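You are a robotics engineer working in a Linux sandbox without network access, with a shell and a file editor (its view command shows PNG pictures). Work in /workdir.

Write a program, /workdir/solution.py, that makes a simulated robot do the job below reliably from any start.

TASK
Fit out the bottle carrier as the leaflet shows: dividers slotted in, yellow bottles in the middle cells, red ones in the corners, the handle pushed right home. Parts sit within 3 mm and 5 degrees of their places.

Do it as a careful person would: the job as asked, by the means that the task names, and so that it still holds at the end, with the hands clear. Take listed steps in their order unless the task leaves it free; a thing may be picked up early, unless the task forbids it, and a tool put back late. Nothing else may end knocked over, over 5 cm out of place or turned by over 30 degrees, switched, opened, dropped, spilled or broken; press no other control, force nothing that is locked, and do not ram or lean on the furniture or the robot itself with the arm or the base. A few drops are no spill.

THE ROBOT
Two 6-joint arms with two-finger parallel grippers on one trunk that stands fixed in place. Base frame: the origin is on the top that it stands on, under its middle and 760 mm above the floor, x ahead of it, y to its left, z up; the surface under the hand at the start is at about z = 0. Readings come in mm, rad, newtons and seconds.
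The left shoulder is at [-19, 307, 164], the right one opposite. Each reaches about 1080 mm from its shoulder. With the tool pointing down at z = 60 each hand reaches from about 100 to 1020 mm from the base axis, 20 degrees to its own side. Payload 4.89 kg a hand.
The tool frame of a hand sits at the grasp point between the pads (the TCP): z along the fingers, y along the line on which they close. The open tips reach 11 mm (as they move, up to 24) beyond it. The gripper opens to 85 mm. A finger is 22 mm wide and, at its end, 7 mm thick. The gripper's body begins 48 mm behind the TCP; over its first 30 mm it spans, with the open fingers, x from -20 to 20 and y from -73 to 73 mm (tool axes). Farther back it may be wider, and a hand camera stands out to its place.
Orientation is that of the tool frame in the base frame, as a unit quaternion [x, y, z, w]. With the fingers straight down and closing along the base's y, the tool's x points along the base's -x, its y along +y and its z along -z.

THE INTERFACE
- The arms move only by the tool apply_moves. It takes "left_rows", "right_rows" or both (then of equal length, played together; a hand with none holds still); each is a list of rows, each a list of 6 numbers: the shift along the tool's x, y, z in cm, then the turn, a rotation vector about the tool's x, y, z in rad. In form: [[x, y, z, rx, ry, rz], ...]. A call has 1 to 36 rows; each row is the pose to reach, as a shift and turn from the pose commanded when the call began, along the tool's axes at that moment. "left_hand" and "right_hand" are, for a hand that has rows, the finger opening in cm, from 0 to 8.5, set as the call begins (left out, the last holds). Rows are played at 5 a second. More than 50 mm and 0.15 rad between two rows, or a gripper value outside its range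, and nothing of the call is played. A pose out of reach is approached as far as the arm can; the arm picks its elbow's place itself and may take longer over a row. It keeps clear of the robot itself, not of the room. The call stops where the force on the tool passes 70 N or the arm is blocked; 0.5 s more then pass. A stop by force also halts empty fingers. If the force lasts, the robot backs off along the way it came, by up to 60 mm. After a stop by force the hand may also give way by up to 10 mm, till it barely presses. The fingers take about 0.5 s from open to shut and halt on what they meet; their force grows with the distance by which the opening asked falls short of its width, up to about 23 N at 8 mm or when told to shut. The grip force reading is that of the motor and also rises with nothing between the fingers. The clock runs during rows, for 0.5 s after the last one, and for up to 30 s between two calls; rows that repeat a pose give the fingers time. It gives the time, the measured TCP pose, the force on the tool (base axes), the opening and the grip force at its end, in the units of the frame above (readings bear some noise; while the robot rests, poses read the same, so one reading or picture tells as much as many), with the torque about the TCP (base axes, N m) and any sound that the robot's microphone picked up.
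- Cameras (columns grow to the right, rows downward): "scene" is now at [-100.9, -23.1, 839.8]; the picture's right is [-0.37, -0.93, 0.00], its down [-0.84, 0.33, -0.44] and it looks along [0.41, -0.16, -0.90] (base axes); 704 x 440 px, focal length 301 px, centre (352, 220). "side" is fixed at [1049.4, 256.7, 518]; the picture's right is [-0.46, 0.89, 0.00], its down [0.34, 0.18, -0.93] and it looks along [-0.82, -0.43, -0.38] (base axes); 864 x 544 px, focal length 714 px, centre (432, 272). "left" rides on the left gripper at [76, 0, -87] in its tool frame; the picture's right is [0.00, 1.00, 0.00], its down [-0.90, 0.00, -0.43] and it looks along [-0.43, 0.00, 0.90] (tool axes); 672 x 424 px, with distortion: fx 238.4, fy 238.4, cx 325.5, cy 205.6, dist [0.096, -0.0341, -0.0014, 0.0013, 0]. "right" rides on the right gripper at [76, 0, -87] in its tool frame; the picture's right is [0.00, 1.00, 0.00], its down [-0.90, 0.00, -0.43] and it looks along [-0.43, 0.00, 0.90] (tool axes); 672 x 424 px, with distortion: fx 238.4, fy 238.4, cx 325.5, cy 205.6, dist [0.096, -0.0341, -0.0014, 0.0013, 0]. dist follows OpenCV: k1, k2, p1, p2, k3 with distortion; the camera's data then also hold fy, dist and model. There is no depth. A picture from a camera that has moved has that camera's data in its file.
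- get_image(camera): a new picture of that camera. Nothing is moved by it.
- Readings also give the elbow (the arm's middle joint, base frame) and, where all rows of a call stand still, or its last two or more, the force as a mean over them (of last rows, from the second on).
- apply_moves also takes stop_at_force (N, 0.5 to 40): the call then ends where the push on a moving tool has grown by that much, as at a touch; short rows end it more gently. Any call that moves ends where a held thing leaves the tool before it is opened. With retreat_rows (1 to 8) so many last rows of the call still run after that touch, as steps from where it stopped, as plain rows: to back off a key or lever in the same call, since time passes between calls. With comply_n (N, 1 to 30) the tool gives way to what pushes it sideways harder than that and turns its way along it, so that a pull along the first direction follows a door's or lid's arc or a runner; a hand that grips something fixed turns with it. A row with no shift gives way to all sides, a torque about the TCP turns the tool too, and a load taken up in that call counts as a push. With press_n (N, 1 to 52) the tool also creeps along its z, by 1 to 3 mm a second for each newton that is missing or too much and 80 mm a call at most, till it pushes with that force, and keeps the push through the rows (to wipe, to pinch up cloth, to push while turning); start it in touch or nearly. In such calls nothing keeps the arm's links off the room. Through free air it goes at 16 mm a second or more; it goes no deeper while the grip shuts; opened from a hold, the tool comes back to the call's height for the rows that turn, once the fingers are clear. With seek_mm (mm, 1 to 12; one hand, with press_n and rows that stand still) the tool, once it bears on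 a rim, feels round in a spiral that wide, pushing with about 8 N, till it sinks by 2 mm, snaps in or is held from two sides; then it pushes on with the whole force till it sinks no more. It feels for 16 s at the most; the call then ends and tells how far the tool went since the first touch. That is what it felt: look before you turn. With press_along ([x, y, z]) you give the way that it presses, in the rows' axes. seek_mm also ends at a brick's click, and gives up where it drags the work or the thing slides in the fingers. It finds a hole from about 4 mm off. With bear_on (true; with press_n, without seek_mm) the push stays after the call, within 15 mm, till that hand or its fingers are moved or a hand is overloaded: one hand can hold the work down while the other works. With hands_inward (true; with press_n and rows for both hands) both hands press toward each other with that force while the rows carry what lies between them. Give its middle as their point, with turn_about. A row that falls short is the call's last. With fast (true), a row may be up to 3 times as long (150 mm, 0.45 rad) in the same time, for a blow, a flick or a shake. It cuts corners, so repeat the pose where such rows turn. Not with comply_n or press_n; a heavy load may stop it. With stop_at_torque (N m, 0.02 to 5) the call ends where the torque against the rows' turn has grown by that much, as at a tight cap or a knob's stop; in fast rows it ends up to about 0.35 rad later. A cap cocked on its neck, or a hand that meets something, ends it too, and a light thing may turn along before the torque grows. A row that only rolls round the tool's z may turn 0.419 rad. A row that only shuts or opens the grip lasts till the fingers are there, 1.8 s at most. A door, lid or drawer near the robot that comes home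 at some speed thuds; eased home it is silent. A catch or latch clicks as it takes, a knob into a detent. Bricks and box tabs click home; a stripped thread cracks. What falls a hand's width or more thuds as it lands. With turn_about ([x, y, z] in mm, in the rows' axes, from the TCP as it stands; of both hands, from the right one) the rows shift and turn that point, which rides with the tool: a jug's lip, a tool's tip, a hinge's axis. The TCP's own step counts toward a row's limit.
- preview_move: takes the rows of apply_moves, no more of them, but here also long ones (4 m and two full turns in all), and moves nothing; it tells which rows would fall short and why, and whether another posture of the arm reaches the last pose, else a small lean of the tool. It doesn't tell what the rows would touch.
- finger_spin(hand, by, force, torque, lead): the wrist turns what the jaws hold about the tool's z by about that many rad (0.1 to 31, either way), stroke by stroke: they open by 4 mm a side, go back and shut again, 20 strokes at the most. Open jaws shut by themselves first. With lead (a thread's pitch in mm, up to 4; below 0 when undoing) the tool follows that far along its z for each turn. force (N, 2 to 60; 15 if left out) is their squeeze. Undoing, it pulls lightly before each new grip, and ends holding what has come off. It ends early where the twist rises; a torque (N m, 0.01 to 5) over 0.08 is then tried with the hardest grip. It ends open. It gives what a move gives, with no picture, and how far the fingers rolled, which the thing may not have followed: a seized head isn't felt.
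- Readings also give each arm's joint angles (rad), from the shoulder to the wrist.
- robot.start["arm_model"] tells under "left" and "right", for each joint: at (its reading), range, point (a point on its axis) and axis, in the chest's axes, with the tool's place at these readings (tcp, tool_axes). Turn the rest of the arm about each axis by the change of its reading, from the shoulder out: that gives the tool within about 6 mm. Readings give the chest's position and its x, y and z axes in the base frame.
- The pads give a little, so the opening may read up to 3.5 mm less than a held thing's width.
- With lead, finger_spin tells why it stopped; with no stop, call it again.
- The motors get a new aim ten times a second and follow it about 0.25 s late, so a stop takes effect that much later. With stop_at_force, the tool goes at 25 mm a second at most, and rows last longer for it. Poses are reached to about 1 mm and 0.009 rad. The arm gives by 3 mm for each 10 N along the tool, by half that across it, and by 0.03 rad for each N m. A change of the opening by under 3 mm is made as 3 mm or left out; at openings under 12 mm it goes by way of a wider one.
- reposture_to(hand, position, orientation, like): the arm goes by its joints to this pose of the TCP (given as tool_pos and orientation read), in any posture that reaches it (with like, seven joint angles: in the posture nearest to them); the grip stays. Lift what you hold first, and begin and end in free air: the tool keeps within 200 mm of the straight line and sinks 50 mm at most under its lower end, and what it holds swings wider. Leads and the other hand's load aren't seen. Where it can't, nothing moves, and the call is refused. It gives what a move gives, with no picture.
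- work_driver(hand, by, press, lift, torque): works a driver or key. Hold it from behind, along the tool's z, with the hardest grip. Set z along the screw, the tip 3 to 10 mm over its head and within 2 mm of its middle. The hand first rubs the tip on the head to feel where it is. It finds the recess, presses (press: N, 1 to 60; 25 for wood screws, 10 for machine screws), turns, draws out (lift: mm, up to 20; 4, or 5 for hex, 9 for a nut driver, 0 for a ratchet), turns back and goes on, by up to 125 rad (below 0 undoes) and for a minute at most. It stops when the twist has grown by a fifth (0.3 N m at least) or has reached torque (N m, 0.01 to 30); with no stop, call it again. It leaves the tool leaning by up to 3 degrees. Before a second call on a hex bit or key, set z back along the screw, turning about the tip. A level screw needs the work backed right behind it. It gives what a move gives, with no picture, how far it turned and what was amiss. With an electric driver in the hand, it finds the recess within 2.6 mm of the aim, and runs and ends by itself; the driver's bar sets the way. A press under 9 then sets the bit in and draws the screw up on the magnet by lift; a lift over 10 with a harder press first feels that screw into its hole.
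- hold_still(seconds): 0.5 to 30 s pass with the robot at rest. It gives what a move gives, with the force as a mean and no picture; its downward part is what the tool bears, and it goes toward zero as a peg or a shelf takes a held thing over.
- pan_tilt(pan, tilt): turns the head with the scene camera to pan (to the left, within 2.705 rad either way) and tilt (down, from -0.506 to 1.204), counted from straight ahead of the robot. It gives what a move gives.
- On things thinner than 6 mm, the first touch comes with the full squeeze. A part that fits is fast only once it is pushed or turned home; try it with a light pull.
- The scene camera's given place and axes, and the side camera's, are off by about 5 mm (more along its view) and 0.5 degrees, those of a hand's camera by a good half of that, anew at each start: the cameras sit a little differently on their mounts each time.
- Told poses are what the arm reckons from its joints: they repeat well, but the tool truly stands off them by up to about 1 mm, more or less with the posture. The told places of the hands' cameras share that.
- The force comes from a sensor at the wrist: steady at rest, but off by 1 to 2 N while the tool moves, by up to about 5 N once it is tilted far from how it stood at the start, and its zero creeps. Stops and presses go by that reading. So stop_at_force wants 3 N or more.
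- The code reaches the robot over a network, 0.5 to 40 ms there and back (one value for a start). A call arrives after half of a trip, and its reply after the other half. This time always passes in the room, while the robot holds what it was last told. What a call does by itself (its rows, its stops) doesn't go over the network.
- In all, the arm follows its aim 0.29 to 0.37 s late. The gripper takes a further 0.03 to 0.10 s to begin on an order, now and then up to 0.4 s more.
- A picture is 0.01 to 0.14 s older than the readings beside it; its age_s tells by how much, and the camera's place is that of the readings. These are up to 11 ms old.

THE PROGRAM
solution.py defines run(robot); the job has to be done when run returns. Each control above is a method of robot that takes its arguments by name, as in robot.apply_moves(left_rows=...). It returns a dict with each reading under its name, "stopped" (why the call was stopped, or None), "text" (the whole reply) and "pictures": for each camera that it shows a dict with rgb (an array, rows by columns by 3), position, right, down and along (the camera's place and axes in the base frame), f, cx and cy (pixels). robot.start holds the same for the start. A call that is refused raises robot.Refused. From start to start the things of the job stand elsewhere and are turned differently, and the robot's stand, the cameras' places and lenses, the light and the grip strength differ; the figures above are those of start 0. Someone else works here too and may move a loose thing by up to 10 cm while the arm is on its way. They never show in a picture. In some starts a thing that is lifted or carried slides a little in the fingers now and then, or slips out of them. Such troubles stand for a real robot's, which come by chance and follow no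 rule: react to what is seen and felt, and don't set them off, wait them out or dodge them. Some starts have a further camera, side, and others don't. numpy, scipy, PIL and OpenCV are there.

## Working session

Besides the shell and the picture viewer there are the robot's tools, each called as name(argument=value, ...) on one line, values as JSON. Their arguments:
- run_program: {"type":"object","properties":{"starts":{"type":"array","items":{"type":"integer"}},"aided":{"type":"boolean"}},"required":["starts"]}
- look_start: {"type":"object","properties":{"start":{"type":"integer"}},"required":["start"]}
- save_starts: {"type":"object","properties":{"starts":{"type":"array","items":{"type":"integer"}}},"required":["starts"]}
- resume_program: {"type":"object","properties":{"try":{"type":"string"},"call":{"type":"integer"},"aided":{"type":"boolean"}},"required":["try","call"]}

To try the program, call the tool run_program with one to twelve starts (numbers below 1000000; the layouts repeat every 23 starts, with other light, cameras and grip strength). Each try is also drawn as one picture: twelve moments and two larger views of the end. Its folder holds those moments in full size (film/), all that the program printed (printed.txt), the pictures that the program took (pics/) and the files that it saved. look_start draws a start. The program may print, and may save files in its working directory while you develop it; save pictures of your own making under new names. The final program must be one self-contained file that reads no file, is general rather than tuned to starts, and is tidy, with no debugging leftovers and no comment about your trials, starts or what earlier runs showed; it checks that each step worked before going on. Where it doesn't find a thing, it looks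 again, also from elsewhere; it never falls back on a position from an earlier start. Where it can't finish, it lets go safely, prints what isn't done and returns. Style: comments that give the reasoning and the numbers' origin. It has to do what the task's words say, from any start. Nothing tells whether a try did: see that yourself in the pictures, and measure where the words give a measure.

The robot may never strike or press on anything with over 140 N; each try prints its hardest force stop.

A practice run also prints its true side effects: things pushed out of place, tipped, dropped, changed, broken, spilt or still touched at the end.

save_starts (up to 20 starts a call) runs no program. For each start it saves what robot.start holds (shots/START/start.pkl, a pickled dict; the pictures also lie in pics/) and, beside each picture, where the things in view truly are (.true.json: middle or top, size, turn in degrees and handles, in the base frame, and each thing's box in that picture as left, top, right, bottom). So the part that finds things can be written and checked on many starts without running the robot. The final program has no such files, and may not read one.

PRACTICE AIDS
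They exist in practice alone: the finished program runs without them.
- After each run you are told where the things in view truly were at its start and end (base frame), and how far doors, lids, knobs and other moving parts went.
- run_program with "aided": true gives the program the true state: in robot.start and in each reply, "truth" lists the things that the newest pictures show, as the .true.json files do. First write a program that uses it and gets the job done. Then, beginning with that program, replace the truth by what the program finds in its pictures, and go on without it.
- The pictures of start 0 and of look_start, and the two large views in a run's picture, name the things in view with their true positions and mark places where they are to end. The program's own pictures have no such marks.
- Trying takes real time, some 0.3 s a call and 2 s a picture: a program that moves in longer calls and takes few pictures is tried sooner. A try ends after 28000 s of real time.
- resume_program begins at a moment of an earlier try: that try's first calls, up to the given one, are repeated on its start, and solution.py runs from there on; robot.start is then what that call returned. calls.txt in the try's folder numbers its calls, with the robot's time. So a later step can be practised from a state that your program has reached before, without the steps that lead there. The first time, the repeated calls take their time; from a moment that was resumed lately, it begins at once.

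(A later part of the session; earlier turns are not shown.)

run_program(starts=[420,505,522,539,556,573,590,607,624,641,658,675])

```text
start 420: the program ran to its end; ended at 749 s after 272 calls; force stops 0; side effects: none; picture: runs/051_start420/film.png
truly, at the start (base frame, mm): long divider middle [376.0, 159.0, 52.0], turned -92.0 degrees; short divider middle [253.0, 173.0, 60.0], turned -2.0 degrees; short divider middle [250.0, 83.0, 60.0], turned -2.0 degrees; carrier handle middle [149.0, 164.0, 31.0], turned 178.0 degrees; small red bottle middle [318.0, -409.0, 97.0], turned -107.0 degrees; small yellow bottle middle [304.0, -496.0, 97.0], turned -94.0 degrees; small red bottle middle [436.0, -365.0, 28.0], turned -162.0 degrees; small red bottle middle [223.0, -498.0, 97.0], turned -107.0 degrees; small yellow bottle middle [224.0, -321.0, 97.0], turned -90.0 degrees; small red bottle middle [224.0, -409.0, 97.0], turned -73.0 degrees; bottle carrier leaflet middle [561.0, -445.0, 133.0], turned -89.0 degrees; glass middle [606.0, 121.0, 45.0], turned 166.0 degrees; water carafe middle [610.0, 228.0, 105.0], turned 180.0 degrees; bottle board middle [270.0, -409.0, 7.0], turned -90.0 degrees
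truly, at the end (base frame, mm): long divider middle [224.0, -115.0, 46.0], turned -89.0 degrees; short divider middle [225.0, -148.0, 54.0], turned 1.0 degrees; short divider middle [224.0, -82.0, 54.0], turned 1.0 degrees; carrier handle middle [225.0, -118.0, 199.0], turned -179.0 degrees; small red bottle middle [192.0, -181.0, 91.0], turned -62.0 degrees; small yellow bottle middle [192.0, -116.0, 91.0], turned -18.0 degrees; small red bottle middle [256.0, -48.0, 91.0], turned -176.0 degrees; small red bottle middle [190.0, -50.0, 91.0], turned -123.0 degrees; small yellow bottle middle [256.0, -114.0, 91.0], turned -45.0 degrees; small red bottle middle [258.0, -179.0, 91.0], turned -19.0 degrees
The carrier is fitted out.

start 505: the program ran to its end; ended at 671 s after 250 calls; force stops 0; side effects: none; picture: runs/051_start505/film.png
truly, at the start (base frame, mm): long divider middle [376.0, 151.0, 52.0], turned -86.0 degrees; short divider middle [253.0, 152.0, 60.0], turned 4.0 degrees; short divider middle [259.0, 62.0, 60.0], turned 4.0 degrees; carrier handle middle [150.0, 134.0, 31.0], turned -176.0 degrees; small red bottle middle [317.0, -387.0, 97.0], turned -107.0 degrees; small yellow bottle middle [317.0, -475.0, 97.0], turned -90.0 degrees; small red bottle middle [317.0, -300.0, 97.0], turned -74.0 degrees; small red bottle middle [223.0, -475.0, 97.0], turned -107.0 degrees; small yellow bottle middle [223.0, -299.0, 97.0], turned -90.0 degrees; small red bottle middle [223.0, -387.0, 97.0], turned -73.0 degrees; bottle board middle [270.0, -387.0, 7.0], turned -90.0 degrees; bottle carrier leaflet middle [539.0, -435.0, 133.0], turned -90.0 degrees; bottle carrier middle [225.0, -117.0, 110.0], turned -90.0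 degrees; divider board middle [271.0, 143.0, 19.0], turned -86.0 degrees; glass middle [606.0, 100.0, 45.0], turned 167.0 degrees
truly, at the end (base frame, mm): long divider middle [225.0, -116.0, 46.0], turned -90.0 degrees; short divider middle [225.0, -83.0, 54.0], turned 0.0 degrees; short divider middle [226.0, -149.0, 54.0], turned 0.0 degrees; carrier handle middle [225.0, -119.0, 199.0], turned -180.0 degrees; small red bottle middle [258.0, -181.0, 91.0], turned -62.0 degrees; small yellow bottle middle [192.0, -116.0, 91.0], turned -30.0 degrees; small red bottle middle [193.0, -182.0, 91.0], turned -59.0 degrees; small red bottle middle [258.0, -50.0, 91.0], turned -122.0 degrees; small yellow bottle middle [258.0, -116.0, 91.0], turned -59.0 degrees; small red bottle middle [192.0, -50.0, 91.0], turned -163.0 degrees
The carrier is fitted out.

start 522: the program ran to its end; ended at 729 s after 276 calls; force stops 0; side effects: none; picture: runs/051_start522/film.png
truly, at the start (base frame, mm): long divider middle [384.0, 194.0, 52.0], turned -89.0 degrees; short divider middle [261.0, 201.0, 60.0], turned 1.0 degrees; short divider middle [263.0, 111.0, 60.0], turned 1.0 degrees; carrier handle middle [157.0, 187.0, 31.0], turned -179.0 degrees; small red bottle middle [317.0, -337.0, 97.0], turned -107.0 degrees; small yellow bottle middle [317.0, -425.0, 97.0], turned -90.0 degrees; small red bottle middle [317.0, -249.0, 97.0], turned -70.0 degrees; small red bottle middle [222.0, -425.0, 97.0], turned -106.0 degrees; small yellow bottle middle [223.0, -249.0, 97.0], turned -90.0 degrees; small red bottle middle [223.0, -337.0, 97.0], turned -73.0 degrees; bottle carrier leaflet middle [549.0, -396.0, 133.0], turned -88.0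 degrees; glass middle [603.0, 142.0, 45.0], turned 171.0 degrees; bottle board middle [270.0, -337.0, 7.0], turned -90.0 degrees; bottle carrier middle [225.0, -67.0, 110.0], turned -90.0 degrees; water carafe middle [610.0, 278.0, 105.0], turned -180.0 degrees
truly, at the end (base frame, mm): long divider middle [225.0, -66.0, 46.0], turned -90.0 degrees; short divider middle [224.0, -33.0, 54.0], turned 0.0 degrees; short divider middle [225.0, -99.0, 54.0], turned 0.0 degrees; carrier handle middle [225.0, -69.0, 200.0], turned -180.0 degrees; small red bottle middle [192.0, -132.0, 91.0], turned -62.0 degrees; small yellow bottle middle [191.0, -67.0, 91.0], turned -30.0 degrees; small red bottle middle [258.0, -131.0, 91.0], turned -56.0 degrees; small red bottle middle [258.0, -2.0, 91.0], turned -151.0 degrees; small yellow bottle middle [258.0, -66.0, 91.0], turned -75.0 degrees; small red bottle middle [191.0, -1.0, 91.0], turned -16.0 degrees
The long divider: it slipped from the fingers. Looking again.
The carrier is fitted out.

start 539: the program ran to its end; ended at 671 s after 251 calls; force stops 0; side effects: none; picture: runs/051_start539/film.png
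truly, at the start (base frame, mm): long divider middle [375.0, 175.0, 52.0], turned -88.0 degrees; short divider middle [251.0, 181.0, 60.0], turned 2.0 degrees; short divider middle [254.0, 91.0, 60.0], turned 2.0 degrees; carrier handle middle [148.0, 167.0, 31.0], turned -178.0 degrees; small red bottle middle [317.0, -387.0, 97.0], turned -107.0 degrees; small yellow bottle middle [317.0, -475.0, 97.0], turned -90.0 degrees; small red bottle middle [318.0, -302.0, 97.0], turned -75.0 degrees; small red bottle middle [223.0, -475.0, 97.0], turned -107.0 degrees; small yellow bottle middle [223.0, -299.0, 97.0], turned -90.0 degrees; small red bottle middle [223.0, -387.0, 97.0], turned -73.0 degrees; bottle carrier middle [225.0, -117.0, 110.0], turned -90.0 degrees; bottle board middle [270.0, -387.0, 7.0], turned -90.0 degrees; glass middle [592.0, 77.0, 45.0], turned -169.0 degrees; divider board middle [270.0, 172.0, 19.0], turned -88.0 degrees; water carafe middle [610.0, 228.0, 105.0], turned -180.0 degrees
truly, at the end (base frame, mm): long divider middle [225.0, -116.0, 46.0], turned -90.0 degrees; short divider middle [225.0, -82.0, 54.0], turned 1.0 degrees; short divider middle [225.0, -148.0, 54.0], turned 1.0 degrees; carrier handle middle [225.0, -118.0, 199.0], turned -180.0 degrees; small red bottle middle [258.0, -182.0, 91.0], turned -61.0 degrees; small yellow bottle middle [192.0, -115.0, 91.0], turned -30.0 degrees; small red bottle middle [193.0, -182.0, 91.0], turned -59.0 degrees; small red bottle middle [257.0, -50.0, 91.0], turned -122.0 degrees; small yellow bottle middle [258.0, -115.0, 91.0], turned -59.0 degrees; small red bottle middle [191.0, -50.0, 91.0], turned -148.0 degrees
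The carrier is fitted out.

start 556: the program ran to its end; ended at 685 s after 251 calls; force stops 0; side effects: none; picture: runs/051_start556/film.png
truly, at the start (base frame, mm): long divider middle [390.0, 150.0, 52.0], turned -90.0 degrees; short divider middle [267.0, 159.0, 60.0], turned 0.0 degrees; short divider middle [268.0, 69.0, 60.0], turned 0.0 degrees; carrier handle middle [164.0, 148.0, 31.0], turned -180.0 degrees; small red bottle middle [315.0, -402.0, 97.0], turned -109.0 degrees; small yellow bottle middle [311.0, -489.0, 97.0], turned -92.0 degrees; small red bottle middle [304.0, -310.0, 97.0], turned -106.0 degrees; small red bottle middle [217.0, -485.0, 97.0], turned -109.0 degrees; small yellow bottle middle [195.0, -316.0, 97.0], turned -175.0 degrees; small red bottle middle [221.0, -398.0, 97.0], turned -75.0 degrees; bottle carrier middle [225.0, -117.0, 110.0], turned -90.0 degrees; bottle board middle [268.0, -400.0, 7.0], turned -92.0 degrees; bottle carrier leaflet middle [541.0, -466.0, 133.0], turned -90.0 degrees; glass middle [580.0, 114.0, 45.0], turned 168.0 degrees; divider board middle [285.0, 149.0, 19.0], turned -90.0 degrees; water carafe middle [610.0, 228.0, 105.0], turned 180.0 degrees
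truly, at the end (base frame, mm): long divider middle [225.0, -116.0, 46.0], turned -90.0 degrees; short divider middle [225.0, -149.0, 54.0], turned 0.0 degrees; short divider middle [225.0, -83.0, 54.0], turned 0.0 degrees; carrier handle middle [225.0, -119.0, 199.0], turned -180.0 degrees; small red bottle middle [191.0, -184.0, 91.0], turned -64.0 degrees; small yellow bottle middle [191.0, -117.0, 91.0], turned -32.0 degrees; small red bottle middle [257.0, -182.0, 91.0], turned -76.0 degrees; small red bottle middle [258.0, -51.0, 91.0], turned -110.0 degrees; small yellow bottle middle [258.0, -117.0, 91.0], turned -144.0 degrees; small red bottle middle [193.0, -50.0, 91.0], turned -165.0 degrees
The carrier is fitted out.

start 573: the program ran to its end; ended at 661 s after 250 calls; force stops 0; side effects: none; picture: runs/051_start573/film.png
truly, at the start (base frame, mm): long divider middle [372.0, 178.0, 52.0], turned -80.0 degrees; short divider middle [249.0, 167.0, 60.0], turned 10.0 degrees; short divider middle [264.0, 78.0, 60.0], turned 10.0 degrees; carrier handle middle [149.0, 138.0, 31.0], turned -170.0 degrees; small red bottle middle [307.0, -403.0, 97.0], turned -110.0 degrees; small yellow bottle middle [320.0, -496.0, 97.0], turned 143.0 degrees; small red bottle middle [329.0, -294.0, 97.0], turned -175.0 degrees; small red bottle middle [209.0, -487.0, 97.0], turned -110.0 degrees; small yellow bottle middle [217.0, -311.0, 97.0], turned -93.0 degrees; small red bottle middle [213.0, -399.0, 97.0], turned -76.0 degrees; bottle carrier leaflet middle [547.0, -463.0, 133.0], turned -88.0 degrees; bottle board middle [260.0, -401.0, 7.0], turned -93.0 degrees; bottle carrier middle [225.0, -117.0, 110.0], turned -90.0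 degrees; glass middle [585.0, 81.0, 45.0], turned 159.0 degrees; divider board middle [268.0, 160.0, 19.0], turned -80.0 degrees; water carafe middle [610.0, 228.0, 105.0], turned -180.0 degrees
truly, at the end (base frame, mm): long divider middle [225.0, -115.0, 46.0], turned -90.0 degrees; short divider middle [225.0, -82.0, 54.0], turned 0.0 degrees; short divider middle [225.0, -148.0, 54.0], turned 0.0 degrees; carrier handle middle [225.0, -118.0, 199.0], turned -180.0 degrees; small red bottle middle [258.0, -180.0, 91.0], turned -65.0 degrees; small yellow bottle middle [191.0, -115.0, 91.0], turned -158.0 degrees; small red bottle middle [192.0, -181.0, 91.0], turned -161.0 degrees; small red bottle middle [258.0, -50.0, 91.0], turned -140.0 degrees; small yellow bottle middle [258.0, -115.0, 91.0], turned -46.0 degrees; small red bottle middle [192.0, -50.0, 91.0], turned 179.0 degrees
The carrier is fitted out.

start 590: the program ran to its end; ended at 736 s after 267 calls; force stops 0; side effects: none; picture: runs/051_start590/film.png
truly, at the start (base frame, mm): long divider middle [393.0, 201.0, 52.0], turned -90.0 degrees; short divider middle [270.0, 211.0, 60.0], turned 0.0 degrees; short divider middle [270.0, 121.0, 60.0], turned 0.0 degrees; carrier handle middle [166.0, 199.0, 31.0], turned -180.0 degrees; small red bottle middle [317.0, -337.0, 97.0], turned -107.0 degrees; small yellow bottle middle [317.0, -424.0, 97.0], turned -90.0 degrees; small red bottle middle [364.0, -137.0, 28.0], turned 139.0 degrees; small red bottle middle [234.0, -454.0, 97.0], turned -159.0 degrees; small yellow bottle middle [223.0, -249.0, 97.0], turned -90.0 degrees; small red bottle middle [223.0, -337.0, 97.0], turned -73.0 degrees; bottle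 carrier leaflet middle [548.0, -391.0, 133.0], turned -90.0 degrees; bottle board middle [270.0, -337.0, 7.0], turned -90.0 degrees; glass middle [609.0, 157.0, 45.0], turned -172.0 degrees; water carafe middle [610.0, 278.0, 105.0], turned 180.0 degrees; bottle carrier middle [224.0, -66.0, 110.0], turned -90.0 degrees; divider board middle [288.0, 201.0, 19.0], turned -90.0 degrees
truly, at the end (base frame, mm): long divider middle [226.0, -65.0, 46.0], turned -89.0 degrees; short divider middle [226.0, -32.0, 54.0], turned 1.0 degrees; short divider middle [226.0, -98.0, 54.0], turned 1.0 degrees; carrier handle middle [225.0, -68.0, 200.0], turned -180.0 degrees; small red bottle middle [193.0, -131.0, 91.0], turned -62.0 degrees; small yellow bottle middle [192.0, -65.0, 91.0], turned -30.0 degrees; small red bottle middle [256.0, 1.0, 91.0], turned -119.0 degrees; small red bottle middle [259.0, -130.0, 91.0], turned -128.0 degrees; small yellow bottle middle [259.0, -65.0, 91.0], turned -75.0 degrees; small red bottle middle [192.0, 1.0, 91.0], turned -13.0 degrees
The carrier is fitted out.

start 607: the program ran to its end; ended at 682 s after 252 calls; force stops 0; side effects: none; picture: runs/051_start607/film.png
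truly, at the start (base frame, mm): long divider middle [410.0, 253.0, 52.0], turned -90.0 degrees; short divider middle [287.0, 263.0, 60.0], turned 0.0 degrees; short divider middle [287.0, 173.0, 60.0], turned 0.0 degrees; carrier handle middle [183.0, 252.0, 31.0], turned 180.0 degrees; small red bottle middle [317.0, -287.0, 97.0], turned -107.0 degrees; small yellow bottle middle [317.0, -375.0, 97.0], turned -90.0 degrees; small red bottle middle [317.0, -199.0, 97.0], turned -73.0 degrees; small red bottle middle [223.0, -375.0, 97.0], turned -107.0 degrees; small yellow bottle middle [223.0, -199.0, 97.0], turned -90.0 degrees; small red bottle middle [223.0, -287.0, 97.0], turned -73.0 degrees; bottle carrier leaflet middle [549.0, -383.0, 133.0], turned -91.0 degrees; glass middle [558.0, 212.0, 45.0], turned 167.0 degrees; water carafe middle [610.0, 328.0, 105.0], turned 180.0 degrees; bottle carrier middle [225.0, -17.0, 110.0], turned -90.0 degrees; divider board middle [305.0, 253.0, 19.0], turned -90.0 degrees
truly, at the end (base frame, mm): long divider middle [225.0, -16.0, 46.0], turned -90.0 degrees; short divider middle [225.0, -49.0, 54.0], turned 0.0 degrees; short divider middle [225.0, 17.0, 54.0], turned 0.0 degrees; carrier handle middle [225.0, -18.0, 199.0], turned 180.0 degrees; small red bottle middle [257.0, -81.0, 91.0], turned -77.0 degrees; small yellow bottle middle [192.0, -15.0, 91.0], turned -30.0 degrees; small red bottle middle [192.0, -81.0, 91.0], turned -58.0 degrees; small red bottle middle [258.0, 50.0, 91.0], turned 178.0 degrees; small yellow bottle middle [258.0, -16.0, 91.0], turned -75.0 degrees; small red bottle middle [192.0, 50.0, 91.0], turned -28.0 degrees
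The carrier is fitted out.

start 624: the program ran to its end; ended at 721 s after 279 calls; force stops 0; side effects: none; picture: runs/051_start624/film.png
truly, at the start (base frame, mm): long divider middle [379.0, 182.0, 52.0], turned -84.0 degrees; short divider middle [256.0, 179.0, 60.0], turned 6.0 degrees; short divider middle [265.0, 90.0, 60.0], turned 6.0 degrees; carrier handle middle [154.0, 158.0, 31.0], turned -174.0 degrees; small red bottle middle [317.0, -387.0, 97.0], turned -107.0 degrees; small yellow bottle middle [313.0, -498.0, 97.0], turned 165.0 degrees; small red bottle middle [328.0, -287.0, 97.0], turned 82.0 degrees; small red bottle middle [223.0, -475.0, 97.0], turned -107.0 degrees; small yellow bottle middle [223.0, -299.0, 97.0], turned -90.0 degrees; small red bottle middle [223.0, -387.0, 97.0], turned -73.0 degrees; glass middle [569.0, 97.0, 45.0], turned 169.0 degrees; water carafe middle [610.0, 228.0, 105.0], turned 180.0 degrees; bottle board middle [270.0, -387.0, 7.0], turned -90.0 degrees; bottle carrier leaflet middle [541.0, -410.0, 133.0], turned -88.0 degrees; bottle carrier middle [225.0, -117.0, 110.0], turned -90.0 degrees
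truly, at the end (base frame, mm): long divider middle [225.0, -116.0, 46.0], turned -90.0 degrees; short divider middle [225.0, -84.0, 54.0], turned 0.0 degrees; short divider middle [225.0, -149.0, 54.0], turned 0.0 degrees; carrier handle middle [225.0, -119.0, 199.0], turned 180.0 degrees; small red bottle middle [258.0, -182.0, 91.0], turned -63.0 degrees; small yellow bottle middle [192.0, -116.0, 91.0], turned -120.0 degrees; small red bottle middle [192.0, -183.0, 91.0], turned 97.0 degrees; small red bottle middle [258.0, -50.0, 91.0], turned -122.0 degrees; small yellow bottle middle [258.0, -116.0, 91.0], turned -60.0 degrees; small red bottle middle [192.0, -50.0, 91.0], turned -148.0 degrees
The red bottle: it slipped from the fingers. Looking again.
The carrier is fitted out.

start 641: the program ran to its end; ended at 2092 s after 530 calls; force stops 0; side effects: none; picture: runs/051_start641/film.png
truly, at the start (base frame, mm): long divider middle [385.0, 146.0, 52.0], turned -92.0 degrees; short divider middle [263.0, 161.0, 60.0], turned -2.0 degrees; short divider middle [259.0, 71.0, 60.0], turned -2.0 degrees; carrier handle middle [159.0, 154.0, 31.0], turned 178.0 degrees; small red bottle middle [311.0, -397.0, 97.0], turned -104.0 degrees; small yellow bottle middle [316.0, -485.0, 97.0], turned -87.0 degrees; small red bottle middle [307.0, -309.0, 97.0], turned -71.0 degrees; small red bottle middle [222.0, -490.0, 97.0], turned -104.0 degrees; small yellow bottle middle [213.0, -314.0, 97.0], turned -87.0 degrees; small red bottle middle [217.0, -402.0, 97.0], turned -70.0 degrees; bottle carrier middle [225.0, -117.0, 110.0], turned -90.0 degrees; glass middle [574.0, 112.0, 45.0], turned -171.0 degrees; bottle board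 middle [264.0, -400.0, 7.0], turned -87.0 degrees; water carafe middle [610.0, 228.0, 105.0], turned 180.0 degrees; bottle carrier leaflet middle [546.0, -434.0, 133.0], turned -88.0 degrees; divider board middle [280.0, 150.0, 19.0], turned -92.0 degrees
truly, at the end (base frame, mm): long divider middle [225.0, -116.0, 46.0], turned -90.0 degrees; short divider middle [309.0, -70.0, 59.0], turned -180.0 degrees; short divider middle [225.0, -149.0, 54.0], turned 1.0 degrees; carrier handle middle [159.0, 154.0, 31.0], turned 178.0 degrees; small red bottle middle [311.0, -397.0, 97.0], turned -104.0 degrees; small yellow bottle middle [316.0, -485.0, 97.0], turned -87.0 degrees; small red bottle middle [307.0, -309.0, 97.0], turned -71.0 degrees; small red bottle middle [222.0, -490.0, 97.0], turned -104.0 degrees; small yellow bottle middle [213.0, -314.0, 97.0], turned -87.0 degrees; small red bottle middle [217.0, -402.0, 97.0], turned -70.0 degrees; bottle carrier leaflet middle [546.0, -434.0, 133.0], turned -88.0 degrees; bottle board middle [264.0, -400.0, 7.0], turned -87.0 degrees
The short divider: it slipped from the fingers. Looking again.
The short divider: it has been moved. Looking again.
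The short divider: it slipped from the fingers. Looking again.
The short divider: it was not found. Looking again.
The short divider: it was not found. Looking again.
The short divider: it was not found. Looking again.
The short divider: it was not found. Looking again.
The short divider: it was not found. Looking again.
The short divider: it was not found. Looking again.
The short divider: it was not found. Looking again.
The short divider: it was not found. Looking again.
The short divider: it was not found. Looking again.
The short divider: it was not found. Looking again.
Stopped: the short divider could not be put in.
Not done: short divider, yellow bottle, yellow bottle, red bottle, red bottle, red bottle, red bottle, handle.

start 658: the program ran to its end; ended at 721 s after 274 calls; force stops 0; side effects: none; picture: runs/051_start658/film.png
truly, at the start (base frame, mm): long divider middle [388.0, 242.0, 52.0], turned -92.0 degrees; short divider middle [266.0, 255.0, 60.0], turned -2.0 degrees; short divider middle [263.0, 165.0, 60.0], turned -2.0 degrees; carrier handle middle [162.0, 247.0, 31.0], turned 178.0 degrees; small red bottle middle [317.0, -287.0, 97.0], turned -107.0 degrees; small yellow bottle middle [290.0, -371.0, 97.0], turned -5.0 degrees; small red bottle middle [317.0, -199.0, 97.0], turned -73.0 degrees; small red bottle middle [216.0, -407.0, 97.0], turned -93.0 degrees; small yellow bottle middle [223.0, -199.0, 97.0], turned -90.0 degrees; small red bottle middle [223.0, -287.0, 97.0], turned -73.0 degrees; bottle carrier leaflet middle [549.0, -365.0, 133.0], turned -92.0 degrees; glass middle [558.0, 167.0, 45.0], turned 151.0 degrees; water carafe middle [610.0, 328.0, 105.0], turned 180.0 degrees; bottle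 carrier middle [225.0, -17.0, 110.0], turned -90.0 degrees; divider board middle [283.0, 245.0, 19.0], turned -92.0 degrees; bottle board middle [270.0, -287.0, 7.0], turned -90.0 degrees
truly, at the end (base frame, mm): long divider middle [227.0, -16.0, 46.0], turned -90.0 degrees; short divider middle [227.0, -49.0, 54.0], turned 0.0 degrees; short divider middle [228.0, 17.0, 54.0], turned 0.0 degrees; carrier handle middle [228.0, -19.0, 199.0], turned 180.0 degrees; small red bottle middle [260.0, -82.0, 91.0], turned -77.0 degrees; small yellow bottle middle [194.0, -15.0, 91.0], turned 55.0 degrees; small red bottle middle [194.0, -82.0, 91.0], turned -59.0 degrees; small red bottle middle [261.0, 51.0, 91.0], turned -169.0 degrees; small yellow bottle middle [260.0, -16.0, 91.0], turned -75.0 degrees; small red bottle middle [195.0, 51.0, 91.0], turned -29.0 degrees
The carrier is fitted out.

start 675: the program ran to its end; ended at 683 s after 252 calls; force stops 0; side effects: none; picture: runs/051_start675/film.png
truly, at the start (base frame, mm): long divider middle [390.0, 268.0, 52.0], turned -91.0 degrees; short divider middle [268.0, 279.0, 60.0], turned -1.0 degrees; short divider middle [266.0, 189.0, 60.0], turned -1.0 degrees; carrier handle middle [164.0, 270.0, 31.0], turned 179.0 degrees; small red bottle middle [309.0, -304.0, 97.0], turned -105.0 degrees; small yellow bottle middle [311.0, -392.0, 97.0], turned -89.0 degrees; small red bottle middle [286.0, -207.0, 97.0], turned -170.0 degrees; small red bottle middle [197.0, -394.0, 97.0], turned 160.0 degrees; small yellow bottle middle [213.0, -218.0, 97.0], turned -89.0 degrees; small red bottle middle [215.0, -306.0, 97.0], turned -72.0 degrees; bottle carrier leaflet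 middle [551.0, -375.0, 133.0], turned -92.0 degrees; glass middle [557.0, 220.0, 45.0], turned 163.0 degrees; water carafe middle [610.0, 328.0, 105.0], turned 180.0 degrees
truly, at the end (base frame, mm): long divider middle [224.0, -13.0, 46.0], turned -89.0 degrees; short divider middle [225.0, -46.0, 54.0], turned 1.0 degrees; short divider middle [224.0, 20.0, 54.0], turned 1.0 degrees; carrier handle middle [224.0, -16.0, 199.0], turned -179.0 degrees; small red bottle middle [192.0, -79.0, 91.0], turned -59.0 degrees; small yellow bottle middle [191.0, -15.0, 91.0], turned -28.0 degrees; small red bottle middle [258.0, -78.0, 91.0], turned -154.0 degrees; small red bottle middle [256.0, 53.0, 91.0], turned 56.0 degrees; small yellow bottle middle [257.0, -12.0, 91.0], turned -73.0 degrees; small red bottle middle [191.0, 52.0, 91.0], turned -10.0 degrees
The carrier is fitted out.
```

```bash
cd /workdir; ls runs/051_start641/pics | grep png | tr '\n' ' ' | cut -c1-1500; echo;  sed -n 75,200p runs/051_start641/calls.txt | awk '{printf "%s:%s:%s ", $1,$2,substr($4,1,1)}'
```

```text
000_left.png 000_right.png 000_scene.png 000_side.png 007_scene.png 009_right.png 012_right.png 015_right.png 017_right.png 020_right.png 024_left.png 026_left.png 029_left.png 031_left.png 034_left.png 037_left.png 040_left.png 047_left.png 050_left.png 052_left.png 056_left.png 058_left.png 070_left.png 073_left.png 083_scene.png 085_right.png 087_right.png 091_left.png 093_left.png 096_left.png 098_left.png 105_left.png 107_left.png 109_left.png 112_left.png 123_right.png 126_right.png 134_left.png 138_scene.png 140_right.png 142_right.png 145_left.png 147_left.png 150_left.png 152_left.png 159_left.png 167_scene.png 169_right.png 171_right.png 174_left.png 176_left.png 179_left.png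 181_left.png 183_left.png 185_left.png 189_right.png 191_right.png 193_right.png 195_right.png 204_scene.png 206_right.png 208_right.png 211_left.png 213_left.png 216_left.png 218_left.png 220_left.png 222_left.png 226_right.png 228_right.png 230_right.png 232_right.png 251_scene.png 253_right.png 255_right.png 258_left.png 260_left.png 263_left.png 265_left.png 267_left.png 269_left.png 273_right.png 275_right.png 277_right.png 279_right.png 298_scene.png 300_right.png 302_right.png 305_left.png 307_left.png 309_left.png 311_left.png 313_left.png 316_left.png 319_right.png 321_right.png 323_right.png 325_right.png 334_scene.png 336_right.png 338_right.png 341_left.png 343_left.png 345_left.png 347_left.png 349_left.png 351_left.png 355_right.png 357_right.png 359_right.png 361_right.png 370_sc

75:221.9:g 76:228.2:a 77:228.2:g 78:232.3:a 79:234.2:a 80:236.5:a 81:252.1:a 82:252.1:g 83:260.0:a 84:260.1:g 85:263.0:a 86:263.0:g 87:265.6:a 88:265.6:g 89:269.8:a 90:271.3:a 91:273.0:a 92:275.7:a 93:278.8:a 94:285.7:a 95:288.1:a 96:293.0:a 97:297.1:a 98:297.1:g 99:306.2:a 100:306.2:g 101:310.0:a 102:311.6:a 103:316.5:a 104:319.8:a 105:324.6:a 106:328.8:a 107:328.8:g 108:333.5:a 109:337.4:a 110:338.4:p 111:338.4:g 112:342.3:a 113:342.3:g 114:344.2:a 115:344.2:g 116:347.9:a 117:351.6:a 118:351.6:g 119:353.5:a 120:353.5:g 121:365.3:a 122:365.3:g 123:374.7:a 124:374.7:g 125:378.4:a 126:380.0:a 127:381.7:a 128:384.1:a 129:392.9:a 130:392.9:g 131:399.8:a 132:401.5:a 133:404.2:a 134:406.3:a 135:412.8:a 136:413.8:p 137:413.8:g 138:417.7:a 139:417.7:g 140:419.6:a 141:419.6:g 142:423.3:a 143:427.0:a 144:427.0:g 145:428.9:a 146:428.9:g 147:455.7:a 148:455.7:g 149:458.0:a 150:458.0:g 151:460.5:a 152:460.5:g 153:462.9:a 154:462.9:g 155:496.5:a 156:500.3:a 157:500.3:g 158:502.6:a 159:502.6:g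 160:505.1:a 161:505.1:g 162:507.4:a 163:507.4:g 164:541.1:a 165:545.5:a 166:552.3:a 167:555.0:a 168:557.1:a 169:561.0:a 170:562.0:p 171:562.0:g 172:565.9:a 173:565.9:g 174:567.8:a 175:567.8:g 176:571.5:a 177:575.2:a 178:575.2:g 179:577.1:a 180:577.1:g 181:604.2:a 182:604.2:g 183:606.5:a 184:606.5:g 185:609.0:a 186:609.0:g 187:611.4:a 188:611.4:g 189:645.0:a 190:648.8:a 191:648.8:g 192:651.1:a 193:651.1:g 194:653.6:a 195:653.6:g 196:655.9:a 197:655.9:g 198:689.6:a 199:693.9:a 200:700.6:a 
```

View /workdir/runs/051_start641/film.png

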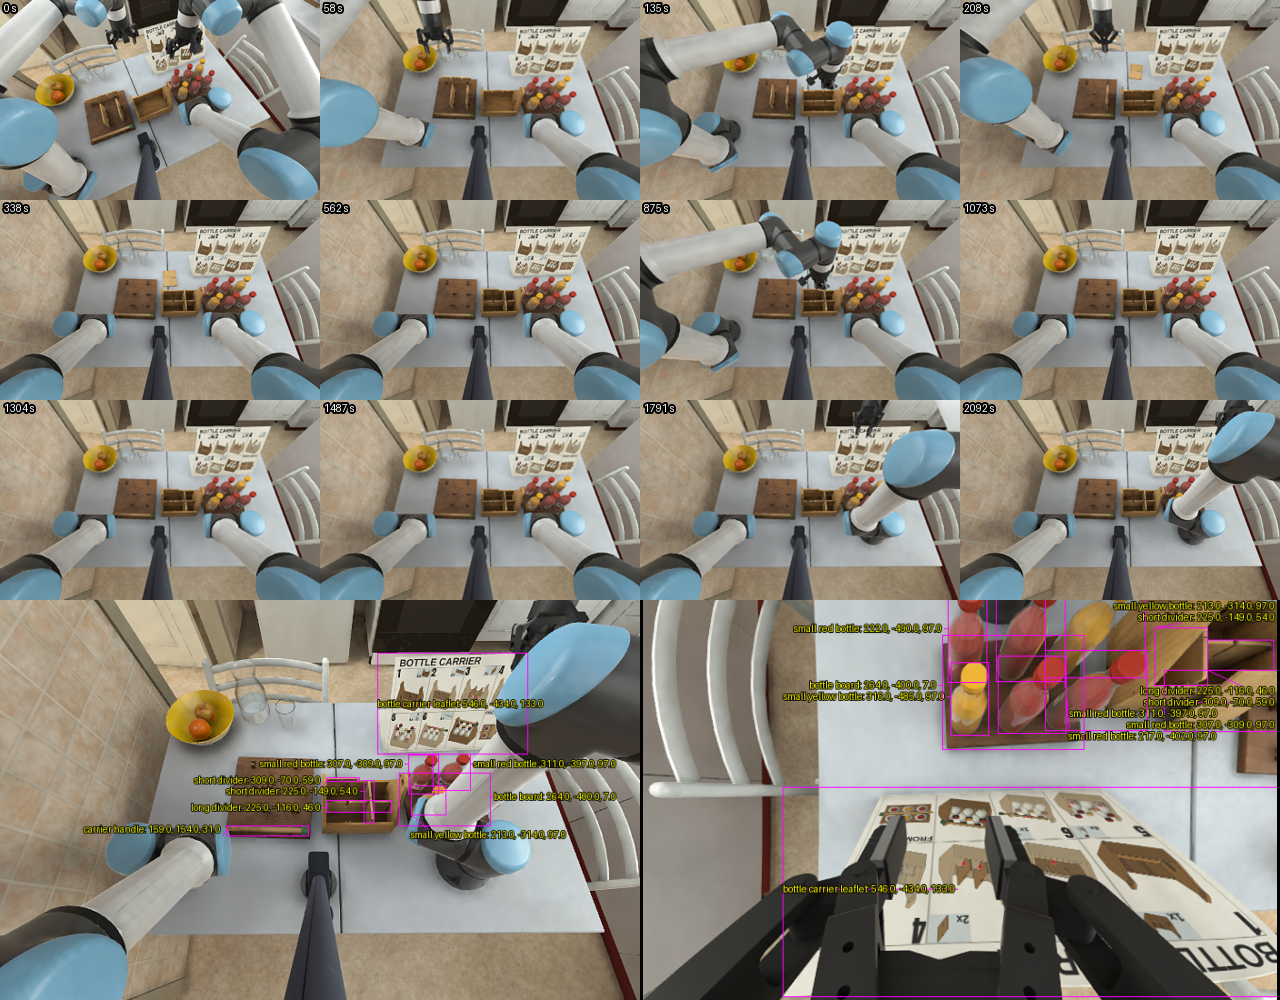

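```bash
cd /workdir; ls; cmp solution.py solution_v10.py && echo same; wc -l solution.py src/*; ls runs | tail -15
```

```text
dev
pics
runs
shots
solution.py
solution_v10.py
solution_v8.py
solution_v9.py
src
src_v1
src_v10
src_v2
src_v3
src_v4
src_v5
src_v6
src_v7
src_v8
src_v9
start0
same
  1952 solution.py
   122 src/a_geometry.py
    93 src/b_parts.py
   162 src/c_arm.py
   242 src/d_motion.py
   322 src/e_vision.py
   158 src/f_finding.py
   196 src/g_scene.py
   191 src/h_ways.py
   450 src/i_job.py
  3888 total
050_start454
050_start471
050_start488
051_start420
051_start505
051_start522
051_start539
051_start556
051_start573
051_start590
051_start607
051_start624
051_start641
051_start658
051_start675
```

```bash
cd /workdir; cat runs/051_start641/printed.txt | head -80; ls runs/051_start641/pics | wc -l
```

```text
The short divider: it slipped from the fingers. Looking again.
The short divider: it has been moved. Looking again.
The short divider: it slipped from the fingers. Looking again.
The short divider: it was not found. Looking again.
The short divider: it was not found. Looking again.
The short divider: it was not found. Looking again.
The short divider: it was not found. Looking again.
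The short divider: it was not found. Looking again.
The short divider: it was not found. Looking again.
The short divider: it was not found. Looking again.
The short divider: it was not found. Looking again.
The short divider: it was not found. Looking again.
The short divider: it was not found. Looking again.
Stopped: the short divider could not be put in.
Not done: short divider, yellow bottle, yellow bottle, red bottle, red bottle, red bottle, red bottle, handle.
378
```

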